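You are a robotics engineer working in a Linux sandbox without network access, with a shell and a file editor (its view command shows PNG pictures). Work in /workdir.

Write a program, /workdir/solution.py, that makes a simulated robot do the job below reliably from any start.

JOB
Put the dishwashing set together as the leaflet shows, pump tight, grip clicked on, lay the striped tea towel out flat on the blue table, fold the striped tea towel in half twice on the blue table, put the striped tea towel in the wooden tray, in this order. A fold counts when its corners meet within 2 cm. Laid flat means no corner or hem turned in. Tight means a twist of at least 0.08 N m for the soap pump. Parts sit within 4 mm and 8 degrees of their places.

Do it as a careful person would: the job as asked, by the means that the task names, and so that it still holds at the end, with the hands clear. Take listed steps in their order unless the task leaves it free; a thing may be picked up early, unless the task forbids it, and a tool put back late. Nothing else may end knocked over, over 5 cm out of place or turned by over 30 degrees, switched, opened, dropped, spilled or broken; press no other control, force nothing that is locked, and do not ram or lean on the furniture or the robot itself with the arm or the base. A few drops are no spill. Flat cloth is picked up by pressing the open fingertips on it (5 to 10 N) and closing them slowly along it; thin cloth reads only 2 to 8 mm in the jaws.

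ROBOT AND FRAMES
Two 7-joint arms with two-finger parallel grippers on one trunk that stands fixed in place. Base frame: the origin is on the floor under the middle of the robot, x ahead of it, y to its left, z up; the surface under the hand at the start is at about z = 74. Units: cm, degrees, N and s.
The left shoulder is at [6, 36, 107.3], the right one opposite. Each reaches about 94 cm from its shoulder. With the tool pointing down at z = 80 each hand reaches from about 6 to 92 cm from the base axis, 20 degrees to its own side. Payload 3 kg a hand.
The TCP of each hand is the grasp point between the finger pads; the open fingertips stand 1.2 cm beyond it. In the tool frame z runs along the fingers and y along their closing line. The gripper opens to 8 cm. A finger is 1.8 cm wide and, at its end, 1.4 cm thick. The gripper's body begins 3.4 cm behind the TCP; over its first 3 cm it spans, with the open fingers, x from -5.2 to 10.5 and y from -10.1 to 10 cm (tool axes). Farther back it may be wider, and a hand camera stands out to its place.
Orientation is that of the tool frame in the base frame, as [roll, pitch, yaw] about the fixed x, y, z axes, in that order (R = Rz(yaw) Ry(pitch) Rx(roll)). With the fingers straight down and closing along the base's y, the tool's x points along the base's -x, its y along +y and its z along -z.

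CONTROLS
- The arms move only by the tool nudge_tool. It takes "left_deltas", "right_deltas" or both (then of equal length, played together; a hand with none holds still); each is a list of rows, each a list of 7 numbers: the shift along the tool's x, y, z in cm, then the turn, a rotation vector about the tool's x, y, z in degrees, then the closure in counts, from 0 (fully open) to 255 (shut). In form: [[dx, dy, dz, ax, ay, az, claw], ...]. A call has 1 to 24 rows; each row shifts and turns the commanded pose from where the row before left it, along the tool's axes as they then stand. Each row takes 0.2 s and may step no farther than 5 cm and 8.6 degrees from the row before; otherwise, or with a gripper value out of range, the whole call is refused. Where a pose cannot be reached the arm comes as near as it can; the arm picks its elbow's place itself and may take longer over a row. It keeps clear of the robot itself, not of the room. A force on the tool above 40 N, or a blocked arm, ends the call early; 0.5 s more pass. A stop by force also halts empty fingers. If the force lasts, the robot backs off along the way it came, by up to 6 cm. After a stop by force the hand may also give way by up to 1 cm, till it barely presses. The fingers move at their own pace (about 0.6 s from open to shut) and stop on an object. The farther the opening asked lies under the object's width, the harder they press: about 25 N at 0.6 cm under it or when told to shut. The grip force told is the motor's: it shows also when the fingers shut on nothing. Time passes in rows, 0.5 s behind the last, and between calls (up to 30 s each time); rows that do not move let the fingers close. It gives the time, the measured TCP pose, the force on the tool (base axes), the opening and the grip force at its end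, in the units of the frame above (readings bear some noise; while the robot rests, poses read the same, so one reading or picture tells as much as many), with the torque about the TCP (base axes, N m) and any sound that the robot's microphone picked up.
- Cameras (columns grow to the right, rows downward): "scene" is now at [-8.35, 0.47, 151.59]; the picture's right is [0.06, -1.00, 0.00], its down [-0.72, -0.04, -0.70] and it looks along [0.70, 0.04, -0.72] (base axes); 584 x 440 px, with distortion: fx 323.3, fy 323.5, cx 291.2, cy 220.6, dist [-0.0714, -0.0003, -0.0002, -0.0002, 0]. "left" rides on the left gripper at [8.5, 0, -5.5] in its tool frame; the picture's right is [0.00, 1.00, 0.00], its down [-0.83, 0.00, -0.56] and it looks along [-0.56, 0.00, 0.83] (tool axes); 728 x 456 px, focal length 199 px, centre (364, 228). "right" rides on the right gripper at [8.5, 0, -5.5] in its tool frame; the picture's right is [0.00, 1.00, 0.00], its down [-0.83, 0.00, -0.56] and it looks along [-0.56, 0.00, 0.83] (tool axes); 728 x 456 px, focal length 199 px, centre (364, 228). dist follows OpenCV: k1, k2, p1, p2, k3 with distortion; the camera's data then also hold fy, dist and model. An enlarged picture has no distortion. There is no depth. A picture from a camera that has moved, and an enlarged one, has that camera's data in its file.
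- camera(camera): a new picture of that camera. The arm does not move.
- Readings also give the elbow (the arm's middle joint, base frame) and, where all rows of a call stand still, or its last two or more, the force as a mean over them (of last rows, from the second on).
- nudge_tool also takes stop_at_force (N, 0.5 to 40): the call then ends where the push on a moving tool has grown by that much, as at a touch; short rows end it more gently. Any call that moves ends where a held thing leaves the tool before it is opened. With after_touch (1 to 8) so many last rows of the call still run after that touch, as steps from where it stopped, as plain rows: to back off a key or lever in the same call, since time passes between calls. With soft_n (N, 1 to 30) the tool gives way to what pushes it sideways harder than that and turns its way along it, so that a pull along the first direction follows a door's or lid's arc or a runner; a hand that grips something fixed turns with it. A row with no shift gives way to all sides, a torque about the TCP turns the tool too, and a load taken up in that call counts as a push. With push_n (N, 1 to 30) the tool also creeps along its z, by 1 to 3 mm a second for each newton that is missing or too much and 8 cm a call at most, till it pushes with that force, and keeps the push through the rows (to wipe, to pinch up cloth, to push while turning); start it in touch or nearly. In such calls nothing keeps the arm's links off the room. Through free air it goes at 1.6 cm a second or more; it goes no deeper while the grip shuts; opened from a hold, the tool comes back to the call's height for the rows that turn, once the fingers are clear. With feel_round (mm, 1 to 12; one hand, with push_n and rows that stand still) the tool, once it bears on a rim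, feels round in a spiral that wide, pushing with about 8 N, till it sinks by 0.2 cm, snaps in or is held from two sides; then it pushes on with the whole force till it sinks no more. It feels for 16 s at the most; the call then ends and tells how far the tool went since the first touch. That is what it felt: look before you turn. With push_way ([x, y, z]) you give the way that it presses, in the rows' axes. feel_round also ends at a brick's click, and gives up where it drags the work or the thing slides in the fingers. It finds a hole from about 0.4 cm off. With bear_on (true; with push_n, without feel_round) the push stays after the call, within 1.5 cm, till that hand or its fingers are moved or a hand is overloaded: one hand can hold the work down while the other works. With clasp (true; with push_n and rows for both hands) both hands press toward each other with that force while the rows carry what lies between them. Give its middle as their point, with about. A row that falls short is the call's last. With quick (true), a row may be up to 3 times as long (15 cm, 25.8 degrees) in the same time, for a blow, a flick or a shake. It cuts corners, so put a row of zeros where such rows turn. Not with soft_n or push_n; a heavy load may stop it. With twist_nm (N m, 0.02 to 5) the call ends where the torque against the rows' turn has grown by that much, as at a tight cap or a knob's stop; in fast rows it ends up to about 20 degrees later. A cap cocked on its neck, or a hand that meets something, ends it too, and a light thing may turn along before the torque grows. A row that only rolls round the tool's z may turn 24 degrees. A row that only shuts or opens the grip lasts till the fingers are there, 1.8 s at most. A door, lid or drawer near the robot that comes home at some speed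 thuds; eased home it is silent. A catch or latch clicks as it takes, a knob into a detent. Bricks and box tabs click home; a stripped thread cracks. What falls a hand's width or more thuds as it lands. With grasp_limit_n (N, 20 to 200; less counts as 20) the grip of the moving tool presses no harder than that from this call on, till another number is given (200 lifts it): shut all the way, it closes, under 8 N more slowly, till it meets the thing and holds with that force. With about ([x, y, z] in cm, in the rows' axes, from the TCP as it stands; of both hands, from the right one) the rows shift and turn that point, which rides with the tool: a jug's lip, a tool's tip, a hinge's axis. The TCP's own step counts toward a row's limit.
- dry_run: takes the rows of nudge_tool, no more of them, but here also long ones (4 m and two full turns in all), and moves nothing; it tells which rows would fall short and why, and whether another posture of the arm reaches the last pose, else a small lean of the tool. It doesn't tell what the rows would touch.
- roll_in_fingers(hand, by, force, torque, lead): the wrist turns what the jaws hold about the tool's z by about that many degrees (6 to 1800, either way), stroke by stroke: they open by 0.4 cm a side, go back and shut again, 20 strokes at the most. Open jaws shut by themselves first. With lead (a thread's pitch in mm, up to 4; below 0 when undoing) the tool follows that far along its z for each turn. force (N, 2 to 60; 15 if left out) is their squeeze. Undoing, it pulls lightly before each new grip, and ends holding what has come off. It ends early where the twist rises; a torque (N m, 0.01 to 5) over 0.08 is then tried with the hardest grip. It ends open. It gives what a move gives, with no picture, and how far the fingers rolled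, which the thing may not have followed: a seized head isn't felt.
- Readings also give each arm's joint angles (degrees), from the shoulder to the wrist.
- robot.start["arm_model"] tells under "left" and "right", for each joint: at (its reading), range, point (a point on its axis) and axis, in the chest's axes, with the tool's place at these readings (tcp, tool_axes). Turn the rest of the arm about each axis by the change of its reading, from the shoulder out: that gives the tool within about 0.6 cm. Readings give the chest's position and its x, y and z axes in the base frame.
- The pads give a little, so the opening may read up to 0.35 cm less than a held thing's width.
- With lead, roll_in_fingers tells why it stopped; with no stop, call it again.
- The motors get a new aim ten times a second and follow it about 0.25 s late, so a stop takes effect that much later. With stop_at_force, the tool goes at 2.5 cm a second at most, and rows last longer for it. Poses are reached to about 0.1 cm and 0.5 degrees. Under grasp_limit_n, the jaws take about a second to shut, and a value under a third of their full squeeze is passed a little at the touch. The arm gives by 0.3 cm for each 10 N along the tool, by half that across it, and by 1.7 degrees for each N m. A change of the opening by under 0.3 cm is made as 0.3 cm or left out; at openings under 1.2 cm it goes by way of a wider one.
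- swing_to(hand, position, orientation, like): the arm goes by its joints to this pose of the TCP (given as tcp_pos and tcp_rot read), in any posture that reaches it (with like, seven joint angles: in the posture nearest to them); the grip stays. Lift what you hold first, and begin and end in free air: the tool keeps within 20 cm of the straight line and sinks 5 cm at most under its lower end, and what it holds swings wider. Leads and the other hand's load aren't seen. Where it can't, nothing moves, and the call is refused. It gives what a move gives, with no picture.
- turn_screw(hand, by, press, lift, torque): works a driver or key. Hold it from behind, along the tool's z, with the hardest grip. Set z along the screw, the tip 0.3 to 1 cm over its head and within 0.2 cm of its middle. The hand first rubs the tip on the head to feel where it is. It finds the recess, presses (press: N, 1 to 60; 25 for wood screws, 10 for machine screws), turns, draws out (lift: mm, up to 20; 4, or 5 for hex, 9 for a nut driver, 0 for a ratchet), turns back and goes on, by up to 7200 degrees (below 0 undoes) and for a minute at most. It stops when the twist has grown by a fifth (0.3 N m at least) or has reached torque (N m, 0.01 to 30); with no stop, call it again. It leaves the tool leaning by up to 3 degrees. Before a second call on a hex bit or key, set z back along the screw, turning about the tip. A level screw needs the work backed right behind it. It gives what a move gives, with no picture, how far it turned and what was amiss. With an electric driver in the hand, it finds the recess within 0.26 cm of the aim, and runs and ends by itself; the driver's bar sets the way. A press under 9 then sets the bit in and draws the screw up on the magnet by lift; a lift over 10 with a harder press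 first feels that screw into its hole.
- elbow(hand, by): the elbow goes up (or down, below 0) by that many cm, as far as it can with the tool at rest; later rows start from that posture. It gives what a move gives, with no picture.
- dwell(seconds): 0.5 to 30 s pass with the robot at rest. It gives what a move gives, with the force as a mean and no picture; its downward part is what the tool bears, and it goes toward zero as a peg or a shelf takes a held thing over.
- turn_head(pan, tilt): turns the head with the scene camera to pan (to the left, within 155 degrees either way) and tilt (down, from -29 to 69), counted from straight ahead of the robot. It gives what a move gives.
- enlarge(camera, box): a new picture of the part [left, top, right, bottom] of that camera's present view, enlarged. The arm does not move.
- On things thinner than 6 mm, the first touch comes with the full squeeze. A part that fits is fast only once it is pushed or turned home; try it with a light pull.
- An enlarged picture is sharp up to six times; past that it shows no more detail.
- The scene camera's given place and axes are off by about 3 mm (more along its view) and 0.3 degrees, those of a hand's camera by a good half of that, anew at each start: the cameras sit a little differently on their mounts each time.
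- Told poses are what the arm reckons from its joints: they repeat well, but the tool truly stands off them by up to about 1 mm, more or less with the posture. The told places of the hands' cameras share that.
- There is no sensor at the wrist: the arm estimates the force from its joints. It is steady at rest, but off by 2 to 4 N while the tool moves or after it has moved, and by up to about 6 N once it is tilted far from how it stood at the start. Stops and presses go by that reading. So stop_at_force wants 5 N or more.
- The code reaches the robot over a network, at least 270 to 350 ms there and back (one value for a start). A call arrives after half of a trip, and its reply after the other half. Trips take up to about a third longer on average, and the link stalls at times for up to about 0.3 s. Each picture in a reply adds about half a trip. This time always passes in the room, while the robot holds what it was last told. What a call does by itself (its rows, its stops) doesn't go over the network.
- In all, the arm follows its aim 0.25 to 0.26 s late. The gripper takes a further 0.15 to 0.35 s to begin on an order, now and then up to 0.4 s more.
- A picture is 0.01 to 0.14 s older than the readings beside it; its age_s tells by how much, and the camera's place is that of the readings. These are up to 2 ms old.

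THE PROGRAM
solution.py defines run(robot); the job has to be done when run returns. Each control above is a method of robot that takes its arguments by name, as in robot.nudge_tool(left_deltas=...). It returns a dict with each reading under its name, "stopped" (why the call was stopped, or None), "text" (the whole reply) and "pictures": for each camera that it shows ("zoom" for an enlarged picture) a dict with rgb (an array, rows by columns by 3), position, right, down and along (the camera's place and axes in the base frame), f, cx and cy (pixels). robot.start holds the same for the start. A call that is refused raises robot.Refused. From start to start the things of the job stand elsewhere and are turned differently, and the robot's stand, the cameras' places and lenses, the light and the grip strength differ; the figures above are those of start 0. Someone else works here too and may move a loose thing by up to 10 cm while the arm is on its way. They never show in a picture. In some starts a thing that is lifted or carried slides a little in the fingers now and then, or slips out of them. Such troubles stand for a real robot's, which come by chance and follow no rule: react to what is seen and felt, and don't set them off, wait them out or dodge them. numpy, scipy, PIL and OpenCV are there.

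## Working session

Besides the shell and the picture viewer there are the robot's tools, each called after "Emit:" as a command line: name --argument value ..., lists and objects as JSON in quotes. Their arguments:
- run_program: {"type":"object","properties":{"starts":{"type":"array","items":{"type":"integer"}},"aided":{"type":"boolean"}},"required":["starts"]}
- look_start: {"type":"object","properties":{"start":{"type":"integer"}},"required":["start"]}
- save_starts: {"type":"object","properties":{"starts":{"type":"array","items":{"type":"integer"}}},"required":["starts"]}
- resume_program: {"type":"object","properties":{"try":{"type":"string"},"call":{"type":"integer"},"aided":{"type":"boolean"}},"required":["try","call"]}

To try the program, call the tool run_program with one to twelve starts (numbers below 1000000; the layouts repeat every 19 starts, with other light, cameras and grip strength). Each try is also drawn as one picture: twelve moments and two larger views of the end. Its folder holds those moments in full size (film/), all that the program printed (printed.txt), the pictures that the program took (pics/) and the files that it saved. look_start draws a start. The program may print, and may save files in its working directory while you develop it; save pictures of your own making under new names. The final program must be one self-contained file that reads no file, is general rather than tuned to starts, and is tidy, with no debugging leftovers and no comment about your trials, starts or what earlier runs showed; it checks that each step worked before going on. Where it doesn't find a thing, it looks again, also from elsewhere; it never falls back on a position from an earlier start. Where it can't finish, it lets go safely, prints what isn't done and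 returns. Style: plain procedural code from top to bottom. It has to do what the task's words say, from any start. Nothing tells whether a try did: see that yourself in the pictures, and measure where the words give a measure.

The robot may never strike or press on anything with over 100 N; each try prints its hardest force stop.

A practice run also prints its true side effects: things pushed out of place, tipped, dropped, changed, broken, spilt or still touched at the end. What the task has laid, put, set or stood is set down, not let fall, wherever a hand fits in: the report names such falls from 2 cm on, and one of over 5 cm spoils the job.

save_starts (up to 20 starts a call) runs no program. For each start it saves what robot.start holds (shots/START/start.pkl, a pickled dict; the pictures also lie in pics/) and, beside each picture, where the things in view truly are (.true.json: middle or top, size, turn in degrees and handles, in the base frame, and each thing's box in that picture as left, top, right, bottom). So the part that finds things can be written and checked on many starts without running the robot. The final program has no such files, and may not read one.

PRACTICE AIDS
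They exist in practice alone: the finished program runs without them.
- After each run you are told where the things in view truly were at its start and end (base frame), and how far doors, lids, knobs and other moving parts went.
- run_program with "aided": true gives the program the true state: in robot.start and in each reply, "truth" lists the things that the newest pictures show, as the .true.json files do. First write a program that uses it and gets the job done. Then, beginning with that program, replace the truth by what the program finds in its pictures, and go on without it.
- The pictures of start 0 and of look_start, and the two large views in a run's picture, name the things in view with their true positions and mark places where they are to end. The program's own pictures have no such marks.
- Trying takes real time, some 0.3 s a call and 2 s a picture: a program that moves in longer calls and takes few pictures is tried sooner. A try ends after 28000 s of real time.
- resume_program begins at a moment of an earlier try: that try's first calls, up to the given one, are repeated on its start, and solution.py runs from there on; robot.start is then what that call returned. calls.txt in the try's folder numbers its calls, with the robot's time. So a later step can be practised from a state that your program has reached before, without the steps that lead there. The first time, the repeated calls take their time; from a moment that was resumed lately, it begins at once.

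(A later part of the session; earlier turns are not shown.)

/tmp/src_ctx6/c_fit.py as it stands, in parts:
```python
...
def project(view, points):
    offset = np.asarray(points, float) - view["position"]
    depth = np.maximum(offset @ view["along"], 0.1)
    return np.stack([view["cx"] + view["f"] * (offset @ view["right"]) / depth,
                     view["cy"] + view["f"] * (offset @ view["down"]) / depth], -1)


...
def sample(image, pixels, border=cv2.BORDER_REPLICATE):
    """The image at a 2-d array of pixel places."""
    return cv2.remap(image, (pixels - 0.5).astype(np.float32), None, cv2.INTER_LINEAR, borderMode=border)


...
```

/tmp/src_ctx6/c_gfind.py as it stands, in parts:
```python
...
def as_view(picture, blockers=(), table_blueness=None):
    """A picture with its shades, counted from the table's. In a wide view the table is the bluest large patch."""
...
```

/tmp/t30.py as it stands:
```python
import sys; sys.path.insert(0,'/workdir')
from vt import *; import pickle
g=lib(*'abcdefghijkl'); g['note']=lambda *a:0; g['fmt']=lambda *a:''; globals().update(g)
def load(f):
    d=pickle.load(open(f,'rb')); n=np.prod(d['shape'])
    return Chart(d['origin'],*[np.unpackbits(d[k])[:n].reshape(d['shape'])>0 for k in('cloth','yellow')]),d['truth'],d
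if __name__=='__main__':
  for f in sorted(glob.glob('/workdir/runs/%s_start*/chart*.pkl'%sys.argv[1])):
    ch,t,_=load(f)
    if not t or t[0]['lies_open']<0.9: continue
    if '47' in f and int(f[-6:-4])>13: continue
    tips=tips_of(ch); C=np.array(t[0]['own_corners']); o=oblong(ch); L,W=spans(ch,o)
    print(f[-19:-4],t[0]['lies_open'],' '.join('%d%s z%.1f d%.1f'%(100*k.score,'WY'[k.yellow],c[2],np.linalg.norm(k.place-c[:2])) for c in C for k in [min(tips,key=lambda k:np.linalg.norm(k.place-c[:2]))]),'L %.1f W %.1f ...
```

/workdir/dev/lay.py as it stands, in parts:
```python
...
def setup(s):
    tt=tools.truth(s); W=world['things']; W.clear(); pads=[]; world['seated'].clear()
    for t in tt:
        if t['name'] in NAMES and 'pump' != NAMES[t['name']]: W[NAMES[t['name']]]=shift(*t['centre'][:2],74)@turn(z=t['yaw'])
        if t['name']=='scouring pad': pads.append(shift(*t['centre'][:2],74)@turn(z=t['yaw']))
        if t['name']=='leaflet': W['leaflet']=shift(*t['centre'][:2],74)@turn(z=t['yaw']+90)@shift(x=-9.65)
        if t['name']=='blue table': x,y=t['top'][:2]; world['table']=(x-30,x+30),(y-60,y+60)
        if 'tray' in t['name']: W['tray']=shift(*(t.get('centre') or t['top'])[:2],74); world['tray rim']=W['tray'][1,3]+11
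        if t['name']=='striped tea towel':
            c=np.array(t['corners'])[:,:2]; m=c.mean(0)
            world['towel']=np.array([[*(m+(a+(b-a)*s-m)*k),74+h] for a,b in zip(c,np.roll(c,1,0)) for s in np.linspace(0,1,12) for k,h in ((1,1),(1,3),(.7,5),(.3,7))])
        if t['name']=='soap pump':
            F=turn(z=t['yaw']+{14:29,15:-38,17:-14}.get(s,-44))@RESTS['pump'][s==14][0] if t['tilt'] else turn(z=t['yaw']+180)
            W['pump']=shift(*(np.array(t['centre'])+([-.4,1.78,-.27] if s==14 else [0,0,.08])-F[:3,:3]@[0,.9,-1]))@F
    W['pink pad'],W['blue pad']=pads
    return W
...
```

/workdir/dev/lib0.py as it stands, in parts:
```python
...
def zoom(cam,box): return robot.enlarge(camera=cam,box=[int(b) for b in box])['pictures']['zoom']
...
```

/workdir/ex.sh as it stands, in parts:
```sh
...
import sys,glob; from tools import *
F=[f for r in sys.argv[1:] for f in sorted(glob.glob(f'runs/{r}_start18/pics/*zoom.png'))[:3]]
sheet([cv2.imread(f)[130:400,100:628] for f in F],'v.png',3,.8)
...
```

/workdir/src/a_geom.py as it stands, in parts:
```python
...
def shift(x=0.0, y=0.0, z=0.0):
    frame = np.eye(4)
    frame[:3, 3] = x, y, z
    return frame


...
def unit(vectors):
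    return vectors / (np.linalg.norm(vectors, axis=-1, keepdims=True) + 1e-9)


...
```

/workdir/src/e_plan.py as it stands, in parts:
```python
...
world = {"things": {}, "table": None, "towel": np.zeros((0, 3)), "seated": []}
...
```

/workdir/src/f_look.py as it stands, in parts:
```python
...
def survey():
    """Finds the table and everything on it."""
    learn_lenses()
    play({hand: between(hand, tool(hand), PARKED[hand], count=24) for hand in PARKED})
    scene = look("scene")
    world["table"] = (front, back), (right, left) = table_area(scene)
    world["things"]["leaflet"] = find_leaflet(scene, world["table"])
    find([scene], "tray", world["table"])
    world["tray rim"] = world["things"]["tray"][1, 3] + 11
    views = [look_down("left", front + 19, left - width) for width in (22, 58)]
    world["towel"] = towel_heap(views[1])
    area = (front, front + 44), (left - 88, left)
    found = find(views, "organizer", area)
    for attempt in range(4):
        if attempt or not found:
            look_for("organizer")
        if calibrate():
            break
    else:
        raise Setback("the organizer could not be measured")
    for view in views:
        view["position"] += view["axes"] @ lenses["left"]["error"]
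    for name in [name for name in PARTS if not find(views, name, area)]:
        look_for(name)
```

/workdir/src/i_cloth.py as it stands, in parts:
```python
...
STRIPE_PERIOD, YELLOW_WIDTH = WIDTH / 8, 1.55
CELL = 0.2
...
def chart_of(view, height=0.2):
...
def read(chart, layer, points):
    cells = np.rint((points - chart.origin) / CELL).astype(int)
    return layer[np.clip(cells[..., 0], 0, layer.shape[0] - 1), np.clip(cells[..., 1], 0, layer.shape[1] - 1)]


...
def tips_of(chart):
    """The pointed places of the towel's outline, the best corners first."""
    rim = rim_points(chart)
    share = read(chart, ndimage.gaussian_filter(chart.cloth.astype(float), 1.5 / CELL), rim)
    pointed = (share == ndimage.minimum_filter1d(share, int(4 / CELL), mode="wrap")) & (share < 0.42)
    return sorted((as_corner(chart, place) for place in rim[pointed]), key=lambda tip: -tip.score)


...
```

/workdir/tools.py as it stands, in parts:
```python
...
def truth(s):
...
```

View /workdir/v.png

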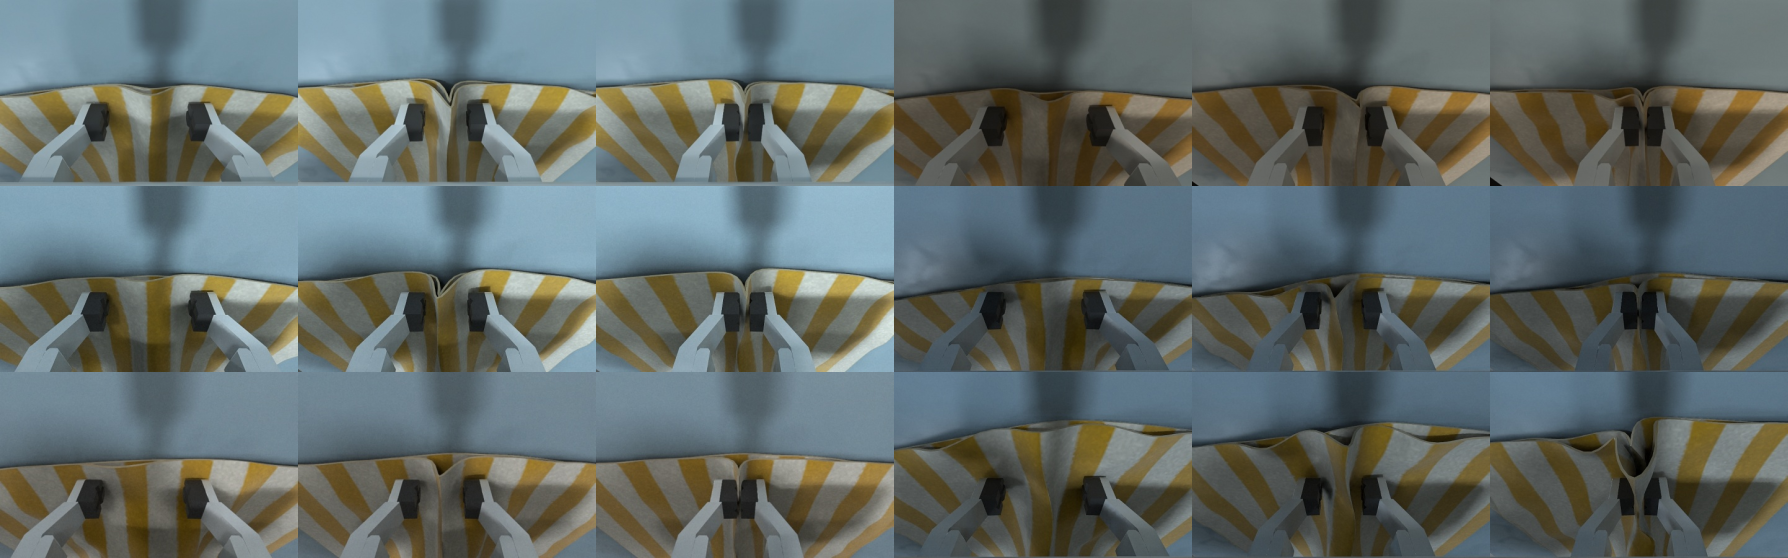

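```bash
cd /workdir; for s in 38 41 51 45 46 50 47; do grep -h "ridge\|pinch\|released.*4.5, 0" runs/066_start$s/log.txt | grep -B1 -A3 "ridge 0" | grep -v "^--" | sed "s/^/$s/; s/ open.*D/ D/" | cut -c1-140 | head -10; done; cat dev/e24.py | head -45
```

```text
381199.7 pinch 0.7 [77.7 5.9 74.1] [46.2 9.2 74.1] [45.9 8.7 74.1] [72.9 2.7 74.1] D 31.92
381211.5 ridge 0 5.38 0.7 z75.56 [77.1 4.5 74.2] [46.3 8.3 74.2] [46.0 7.7 74.1] [72.3 1.7 74.1] D 31.26
381216.0 ridge 1 2.94 0.7 z76.07 [75.9 5.3 74.2] [47.8 8.9 74.3] [47.3 8.4 74.1] [71.4 2.2 74.1] D 28.77
381217.9 ridge 2 0.48 0.7 z76.12 [75.5 5.8 74.1] [47.9 8.9 74.3] [47.4 8.5 74.1] [71.0 2.5 74.1] D 28.23
381240.4 released ('left', 'right') {'wipe': (4.5, 0)} [51.2 25.9 74.1] [50.7 25.6 75.8] [50.6 25.6 75.6] [51.8 23.9 75.4] D 2.46
411056.8 pinch 0.81 [48.6 8.1 74.3] [79.8 8.6 74.7] [80.3 8.0 74.1] [48.7 8.3 74.1] D 31.70
411068.6 ridge 0 5.44 0.59 z75.59 [48.9 7.5 74.3] [79.5 7.4 74.7] [80.0 6.9 74.1] [48.8 7.7 74.1] D 31.21
411072.4 ridge 1 2.85 0.59 z75.91 [49.9 7.9 74.4] [78.4 7.9 74.6] [79.5 7.1 74.1] [49.2 7.8 74.1] D 30.31
411074.5 ridge 2 0.26 0.59 z75.95 [50.1 8.1 74.4] [77.6 8.3 74.7] [79.4 7.1 74.1] [49.2 7.8 74.1] D 30.21
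411123.1 pinch 0.63 [53.3 8.2 74.2] [78.4 8.0 74.6] [79.8 7.0 74.1] [53.2 8.3 74.1] D 26.63
411662.2 pinch 0.74 [48.7 4.6 74.1] [79.5 4.0 74.1] [80.2 3.3 74.1] [49.4 4.5 74.1] D 31.53
411674.3 ridge 0 5.37 0.7 z75.57 [48.7 4.6 74.1] [79.1 2.9 74.1] [79.9 2.4 74.1] [49.4 4.5 74.1] D 31.28
411679.2 ridge 1 2.74 0.7 z75.82 [49.7 5.2 74.1] [78.6 3.0 74.1] [79.6 2.5 74.1] [50.4 5.1 74.1] D 30.02
411682.1 ridge 2 0.22 0.7 z75.85 [50.0 5.4 74.1] [77.3 3.6 74.1] [79.0 2.8 74.1] [50.6 5.2 74.1] D 29.12
411743.7 pinch 0.44 [54.5 5.8 74.1] [77.7 3.2 74.1] [79.3 2.6 74.1] [54.8 5.7 74.0] D 25.01
51 810.5 pinch 0.3 [50.6 7.0 74.3] [81.8 4.9 74.1] [81.7 3.5 74.1] [50.7 6.7 74.1] D 31.30
51 822.2 ridge 0 5.44 0.29 z75.45 [50.5 5.3 74.3] [81.3 4.3 74.1] [81.2 2.9 74.1] [50.6 5.0 74.1] D 30.82
51 826.3 ridge 1 2.76 0.29 z75.85 [51.7 5.8 74.3] [80.1 5.0 74.1] [80.1 3.6 74.1] [51.8 5.6 74.1] D 28.49
51 828.0 ridge 2 0.42 0.29 z75.86 [52.1 6.2 74.3] [79.7 5.4 74.1] [79.6 4.0 74.1] [52.0 5.8 74.1] D 27.70
51 850.5 released ('left', 'right') {'wipe': (4.5, 0)} [56.5 20.7 74.5] [57.7 22.1 74.2] [56.5 20.8 74.2] [56.2 19.7 74.4] D 2.84
def run(robot):
    setup(robot,[0.06,-0.03,-0.42]); world['things']['leaflet']=shift(80,23,74); world['towel']=np.zeros((0,3))
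    VARIANT()
def ridge(dx=0,dy=0,tray=False,**k):
    globals().update(k)
    across,line=np.array([1.,0]),np.array([0,-1.])
    holding['right']=plan_pinch('right',np.array([56.97,-22.2]),across,line,7); state['claw']['right']=255
    take_ridge(plan_pinch('left',np.array([56.97+dx,-4.2+dy]),across,-line,RIDGE_PINCH)); lay_over_edge()
    chart=see_towel('left',1.0)[0]; say(lies_folded(chart,WIDTH/2))
    if tray and np.ptp(own(),axis=0).max()<2.5:
        put_in_tray(chart); see_tray(); chart=see_towel('right',1.4)[0]; say(lies_folded(chart,WIDTH/2),over_tray(rim_points(chart),1.5).mean(),over_tray(rim_points(chart),0).mean())
def hang(dx=0,dy=0,lift=0,**k):
    globals().update(k)
    across,line=np.array([1.,0]),np.array([0,-1.])
    holding['right']=plan_pinch('right',np.array([56.97,-22.2]),across,line,7); state['claw']['right']=255
    if lift: move('right',raised(tool('right'),lift),step=1.2)
    take_ridge(plan_pinch('left',np.array([57.35+dx,-4.2+dy]),across,-line,RIDGE_PINCH))
    span=np.linalg.norm(tool('left')[:3,3]-tool('right')[:3,3])-0.2
    move_both({'left':shift(-dx-.38,-22.2+span+4.2-dy,16)@holding['left'].pose,'right':raised(holding['right'].pose,16)},step=2.5)
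    c=np.array(tr('striped tea towel')[0]['own_corners']); d=np.linalg.norm((c-tool('left')[:3,3]+[0,0,1.2])[:,::2],axis=1)
    say('RESULT',k,dx,dy,lift,'open',opening('left'),'Bn Bf Tf Tn',fmt(d,1),'y',fmt(c[:,1],1),'spread %.1f'%np.ptp(d))
def lengths(tag):
    c=np.array(tr('striped tea towel')[0]['own_corners']); d=np.linalg.norm((c-tool('left')[:3,3]+[0,0,1.2])[:,::2],axis=1); r=state['reading']
    say('RESULT',tag,'open',opening('left'),opening('right'),'Bn Bf Tf Tn',fmt(d,1),'y',fmt(c[:,1],1),'spread %.1f'%np.ptp(d),'span %.1f'%np.linalg.norm(tool('left')[:3,3]-tool('right')[:3,3]),r['left_contact_force'],r['right_contact_force'])
def pics():
    look('left',apply(tool('left'),[1.5,0,3]),7); look('scene',tool('left')[:3,3]-[0,5,7],11)
def unlock():
    state['claw'].update(left=255,right=255); lengths('start'); pics()
    for k in range(3):
        move('left',shift(y=0.5)@tool('left'),step=0.25); lengths('pull'); 
        if abs(state['reading']['left_contact_force'][1]-state['reading']['right_contact_force'][1])>14: break
    pics()
    rows=[[0,0,z,0,0,0,255] for z in (-8,0,8,0,-8,0,8,0)]
    move_both({h:raised(tool(h),4) for h in OTHER})
    command('nudge_tool',left_deltas=rows,right_deltas=rows,quick=True); lengths('shaken'); pics()
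def taut(dx=0,dy=0,pulls=(0.7,1.2,1.6,2.0),**k):
    globals().update(k)
    across,line=np.array([1.,0]),np.array([0,-1.])
    holding['right']=plan_pinch('right',np.array([56.97,-22.2]),across,line,7); state['claw']['right']=255
    take_ridge(plan_pinch('left',np.array([57.35+dx,-4.2+dy]),across,-line,RIDGE_PINCH))
    span=np.linalg.norm(tool('left')[:3,3]-tool('right')[:3,3])
    for p in (0,*pulls,0.3):
        move_both({'left':shift(-dx-.38,-22.2+span+p+4.2-dy,17)@holding['left'].pose,'right':raised(holding['right'].pose,17)},step=0.3 if p else 2.5)
        lengths('pull %.1f'%p)
    pics()
```

```bash
cd /workdir; sed -n 1,75p src/f_look.py; ls runs/067_start61/pics | tail -22 | tr '\n' ' '; cat runs/067_start61/pics/$(ls runs/067_start61/pics | grep json | tail -1)
```

```text
# ---------------------------------------------------------------- looking

PARTS = ["stand", "pink pad", "blue pad", "bottle", "cake", "brush head", "brush grip", "insert", "cup", "pump"]
PARKED = {"left": pointing_down([30, 62, 112]), "right": pointing_down([30, -58, 112])}
UNTWISTED = [-45, -40, 0, 148, 0, 72, -45]
FOUND, CONFIRMED = 0.3, 0.21
HAND_SHOWS_FROM_ROW = 386
lenses = {}


def learn_lenses():
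    """Notes each camera's lens, and how it sits on its carrier."""
    for camera, picture in state["reading"]["pictures"].items():
        frame = shift(*picture["position"])
        frame[:3, :3] = np.transpose([picture["right"], picture["down"], picture["along"]])
        lenses[camera] = dict(mount=frame if camera == "scene" else inverse(tool(camera)) @ frame, error=np.zeros(3),
                              f=picture["f"], cx=picture["cx"], cy=picture["cy"], size=picture["rgb"].shape[1::-1])


def look(camera, centre=None, radius=None):
    """An enlarged view of a ball round the centre; without one, of all that the camera sees."""
    lens = lenses[camera]
    carrier = np.eye(4) if camera == "scene" else tool(camera)
    size = np.array(lens["size"])
    room = size if camera == "scene" else size * [1, HAND_SHOWS_FROM_ROW / size[1]]
    middle, half = room / 2, size / 2 * room[1] / size[1]
    if centre is not None:
        x, y, depth = apply(inverse(carrier @ lens["mount"]), centre)
        depth = max(depth, 2.0)
        half = size / size[1] * np.clip(lens["f"] * radius * np.linalg.norm([x, y, depth]) / depth ** 2, size[1] / 12, half[1])
        middle = np.clip([lens["cx"] + lens["f"] * x / depth, lens["cy"] + lens["f"] * y / depth], half, room - half)
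    picture = state["robot"].enlarge(camera=camera, box=[int(edge) for edge in np.r_[middle - half, middle + half]])
    blockers = [] if camera == "scene" else [(hand_model(opening(camera)), carrier)]
    view = as_view(picture["pictures"]["zoom"], blockers, lens.get("table_blueness"))
    lens.setdefault("table_blueness", view["table_blueness"])
    view.update(axes=carrier[:3, :3], position=view["position"] + carrier[:3, :3] @ lens["error"])
    return view


def middle_of(name, frame=None):
    points = MODELS[name]["points"]
    return apply(world["things"][name] if frame is None else frame, (points.min(0) + points.max(0)) / 2)


def radius_of(name):
    return np.linalg.norm(np.ptp(MODELS[name]["points"], axis=0)) / 2


def bodies(*but):
    return [(MODELS[name], frame) for name, frame in world["things"].items() if name not in but]


def set_place(name, frame):
    """Notes a thing's place. What sits in the organizer goes with it."""
    for part in world["seated"] if name == "organizer" else []:
        world["things"][part] = frame @ inverse(world["things"][name]) @ world["things"][part]
    world["things"][name] = frame


def overhead(hand, x, y, height=30.0):
    """A pose from which the hand's camera looks straight down on the place, or as nearly as the arm reaches."""
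    offset = np.array([x + 7, y]) - SHOULDERS[hand]
    reached = unit(offset) * min(np.linalg.norm(offset), 70)
    return pointing_down([*SHOULDERS[hand] + reached, TABLE + height], tilt=17 - heading([height + 8, (offset - reached)[0]]))


def look_down(hand, x, y, height=30.0, load=(), but=()):
    travel(hand, overhead(hand, x, y, height), load, but)
    return look(hand, [x, y, TABLE], 0.72 * (height + 8))


def find(views, name, area, rests=None, least=FOUND):
    """Searches the area for the thing and notes where it is. Gives whether it was found."""
    (front, back), (right, left) = world["table"]
    area = np.clip(area[0], front + 1, back), np.clip(area[1], right, left - 1)
487_zoom.json 487_zoom.png 489_zoom.json 489_zoom.png 500_zoom.json 500_zoom.png 504_zoom.json 504_zoom.png 506_zoom.json 506_zoom.png 520_zoom.json 520_zoom.png 523_zoom.json 523_zoom.png 525_zoom.json 525_zoom.png 528_zoom.json 528_zoom.png 550_zoom.json 550_zoom.png 552_zoom.json 552_zoom.png {"position": [59.75, -27.13, 115.74], "right": [0.0039, 1.0, -0.0032], "down": [0.9557, -0.0029, 0.2942], "along": [0.2942, -0.0042, -0.9557], "f": 344.8, "cx": 363.1, "cy": 339.8, "age_s": 0.106}
```

```bash
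cd /workdir; grep -n -A16 "^def as_view" src/*.py | cut -c1-170 | head -20; cat > /tmp/t42.py <<'E'
exec(open('/tmp/t30.py').read().split("if __name__")[0])
import json,os,re
def setup(d):
    s=int(d.split('start')[1])%19; T=tools.truth(s); t=[t for t in T if t['name']=='blue table'][0]['top']; world['table']=(t[0]-30,t[0]+30),(t[1]-60,t[1]+60)
    t=[t for t in T if 'tray' in t['name']][0]; world['things'].clear(); c=t.get('centre') or t['top']; world['things']['tray']=shift(*c[:2],74); world['tray rim']=c[1]+11
def pics(d): return [(f,json.load(open(f[:-3]+'json'))) for f in sorted(glob.glob(d+'/pics/*zoom.png'),key=lambda f:int(os.path.basename(f).split('_')[0]))]
def viewof(f,P):
    j=json.load(open(f[:-3]+'json')); 
    def same(k): return (k['position'][2]>140)==(j['position'][2]>140) and (k['position'][2]>140 or k['position'][2]>105)
    ref=[q for q,k in P if same(k)]; b=as_view(tools.load(ref[0]))['table_blueness']
    return as_view(tools.load(f),[],b)
def stripe_offset(chart, place, across, reach):
    offsets = chart.origin + CELL * np.argwhere(chart.yellow) - place
    weights = np.exp(-(offsets ** 2).sum(1) / (2 * reach ** 2))
    return np.angle(weights @ np.exp(2j * np.pi * (offsets @ across) / STRIPE_PERIOD)) * STRIPE_PERIOD / (2 * np.pi)
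if __name__=='__main__':
  ims=[]
  for d in ['067_start%d'%s for s in(61,62,68,63,72)]+['066_start%d'%s for s in(38,41,51)]:
    d='/workdir/runs/'+d; setup(d); P=pics(d)
    R=[(f,j) for f,j in P if 80.5<j['position'][2]<81.3 and abs(j['along'][2]+.83)<.2 and j['along'][1]<-.4 and abs(j['right'][0])>.98]
    for f,j in R[:2]:
        v=viewof(f,P); line=unit(np.array(j['along'][:2])); across=np.array([-line[1],line[0]]); place=np.array(j['position'][:2])+8.5*line
        G=place+np.stack(np.meshgrid(np.arange(-9,9,.04),np.arange(-5,3,.04)),-1)@[across,line]
        ims.append(cv2.putText(sample(v['rgb'][:,:,::-1].copy(),project(v,np.dstack([G,np.full(G.shape[:2],74.35)])),cv2.BORDER_CONSTANT),d[-2:],(5,20),0,.7,(0,0,255),2))
        cv2.line(ims[-1],(0,125),(450,125),(0,0,255),1)
        ch=chart_of(v,0.35); o=[stripe_offset(ch,place+s*1.5*STRIPE_PERIOD*across,across,2) for s in(-1,1)]
        print(d[-11:],os.path.basename(f),np.round(o,2),'draw %.2f'%((o[0]-o[1]+1)%STRIPE_PERIOD-1))
  ims+=[ims[0]*0]*(-len(ims)%3); cv2.imwrite('/workdir/v.png',np.vstack([np.hstack(ims[k:k+3]) for k in range(0,len(ims),3)]))
E
python /tmp/t42.py
```

```text
src/c_gfind.py:7:def as_view(picture, blockers=(), table_blueness=None):
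src/c_gfind.py-8-    """A picture with its shades, counted from the table's. In a wide view the table is the bluest large patch."""
src/c_gfind.py-9-    view = {key: np.array(picture[key], float) for key in ("position", "right", "down", "along", "f", "cx", "cy")}
src/c_gfind.py-10-    tones = shades(picture["rgb"])
src/c_gfind.py-11-    flat = tones[::3, ::3].reshape(-1, 3)
src/c_gfind.py-12-    flat = flat[(flat[:, 2] - flat[:, 1] < 0.55) & (flat[:, 0] >= min(4.0, np.median(flat[:, 0])))]
src/c_gfind.py-13-    blueness = flat[:, 2] - flat[:, 1]
src/c_gfind.py-14-    if table_blueness is None:
src/c_gfind.py-15-        table_blueness = np.percentile(blueness, 97) - 0.02
src/c_gfind.py-16-    misfit = np.abs(blueness - table_blueness)
src/c_gfind.py-17-    table = np.median(flat[misfit < max(0.04, np.percentile(misfit, 1))], axis=0)
src/c_gfind.py-18-    view.update(rgb=picture["rgb"], shades=tones - table, table_blueness=table[2] - table[1],
src/c_gfind.py-19-                blockers=list(blockers), likeness={})
src/c_gfind.py-20-    return view
src/c_gfind.py-21-
src/c_gfind.py-22-
src/c_gfind.py-23-def likeness(view, name):
067_start61 500_zoom.png [-0.17  1.76] draw 1.95
067_start62 529_zoom.png [-0.22 -1.47] draw 1.25
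067_start68 714_zoom.png [-0.78 -1.62] draw 0.85
067_start63 550_zoom.png [1.44 0.4 ] draw 1.04
067_start63 553_zoom.png [-1.18 -0.58] draw -0.60
067_start72 740_zoom.png [1.1  1.09] draw 0.01
066_start38 579_zoom.png [1.39 1.16] draw 0.23
066_start41 509_zoom.png [-1.01 -0.82] draw -0.19
066_start41 759_zoom.png [-1.36 -0.65] draw -0.70
066_start51 423_zoom.png [-0.29 -1.14] draw 0.85
066_start51 426_zoom.png [0.63 1.48] draw -0.85
```

View /workdir/v.png

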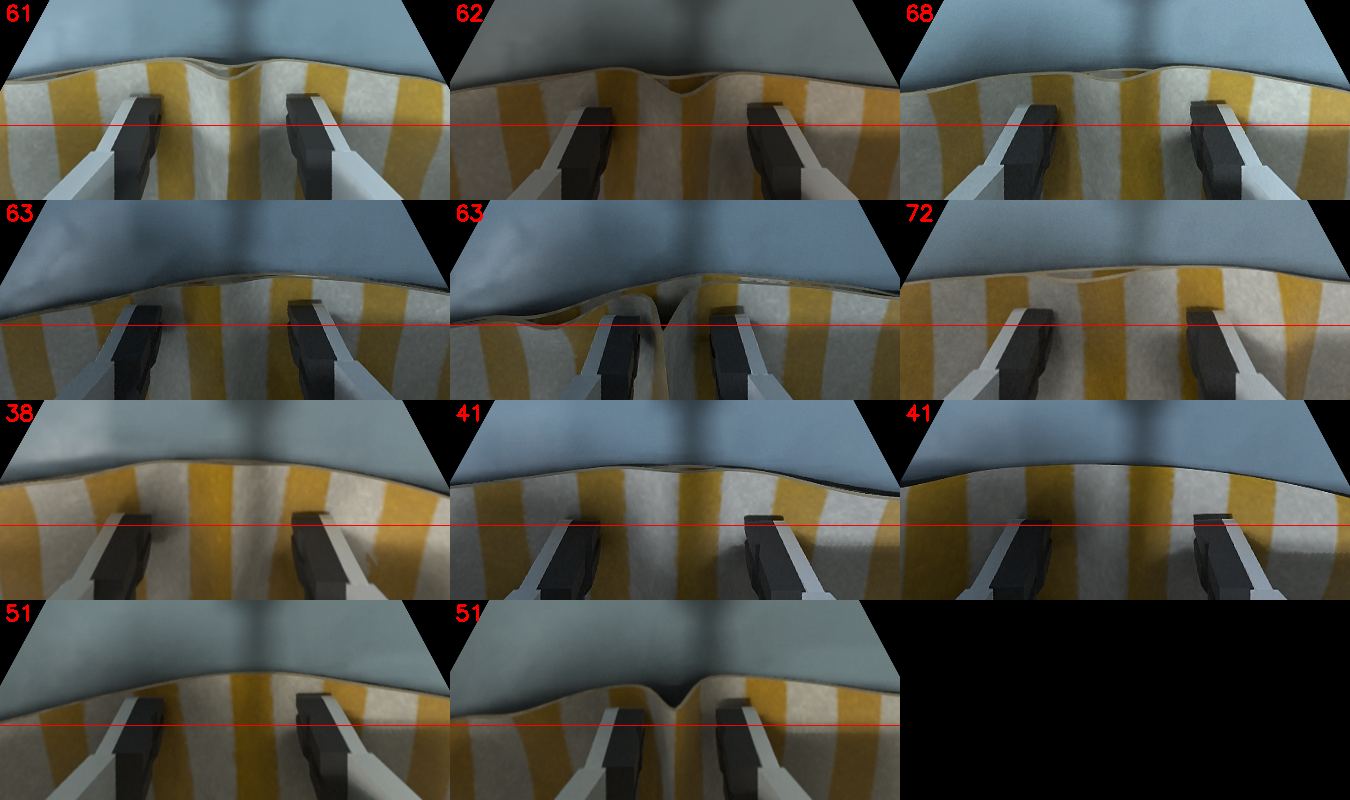

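```bash
cd /workdir; cat > /tmp/t43.py <<'E'
exec(open('/tmp/t42.py').read().split("if __name__=='__main__':\n  ims")[0])
for d in sorted(glob.glob('/workdir/runs/067_start*')):
    setup(d); P=pics(d); S=[(f,j) for f,j in P if j['position'][2]>140]
    calls={int(l.split()[0]):float(l.split()[1]) for l in open(d+'/calls.txt') if l.split()[0].isdigit()}
    L=open(d+'/log.txt').read().split('\n')
    for l in L:
        if 'cover False' not in l: continue
        t=float(l.split()[0]); f=min(S,key=lambda s:abs(calls.get(int(os.path.basename(s[0]).split('_')[0]),0)-t))[0]
        C=np.array([[float(x) for x in m.split()] for m in re.findall(r'\[([-\d. ]+)\]',l)])
        t0=time.time(); ch=chart_of(viewof(f,P)); tips=tips_of(ch); dt=time.time()-t0
        nx=[k for k in L if 'chart #' in k and float(k.split()[0])>t]
        if not nx: continue
        ch2=load(d+'/chart%02d.pkl'%int(nx[0].split('#')[1].split()[0]))[0]; tips2=tips_of(ch2)
        sh=lambda T:' '.join('%d@%.0f,%.0f(%.0f)'%(100*k.score,k.place[0]-world['table'][0][0],k.place[1]-world['tray rim'],np.linalg.norm(C[:,:2]-k.place,axis=1).min()) for k in T if k.score>.55)
        print(d[-2:],'scene',sh(tips),'| hand',sh(tips2),'%.1fs'%dt)
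E
python /tmp/t43.py
```

```text
58 scene 100@19,21(1) 95@23,35(1) | hand 100@20,18(3) 100@24,33(2) 0.2s
63 scene 71@17,23(0) | hand 96@17,24(0) 0.2s
66 scene 70@25,13(1) | hand 96@18,44(0) 95@24,14(0) 0.3s
66 scene 70@25,13(7) | hand  0.3s
66 scene  | hand 71@18,43(1) 64@7,53(13) 0.3s
66 scene  | hand 77@8,50(1) 0.2s
67 scene 96@17,3(1) 55@17,42(1) | hand 100@18,3(0) 100@17,43(0) 67@11,48(0) 0.2s
71 scene 82@14,35(0) | hand 100@13,35(1) 0.3s
72 scene 67@24,12(0) | hand 96@18,39(1) 95@10,50(2) 83@25,10(3) 83@-0,48(13) 0.3s
72 scene 100@22,9(0) 74@23,33(1) | hand 100@22,8(1) 88@22,34(1) 0.3s
72 scene 100@22,9(1) 74@23,33(11) | hand 100@23,8(1) 70@3,44(4) 68@15,31(4) 57@9,-2(8) 0.3s
73 scene 100@20,15(1) | hand 96@21,15(0) 90@12,50(6) 0.2s
74 scene 95@17,4(0) | hand 68@15,36(4) 0.3s
74 scene 95@17,4(8) | hand 75@0,49(8) 0.3s
74 scene 100@23,42(3) | hand 100@19,42(1) 61@13,4(6) 0.3s
```

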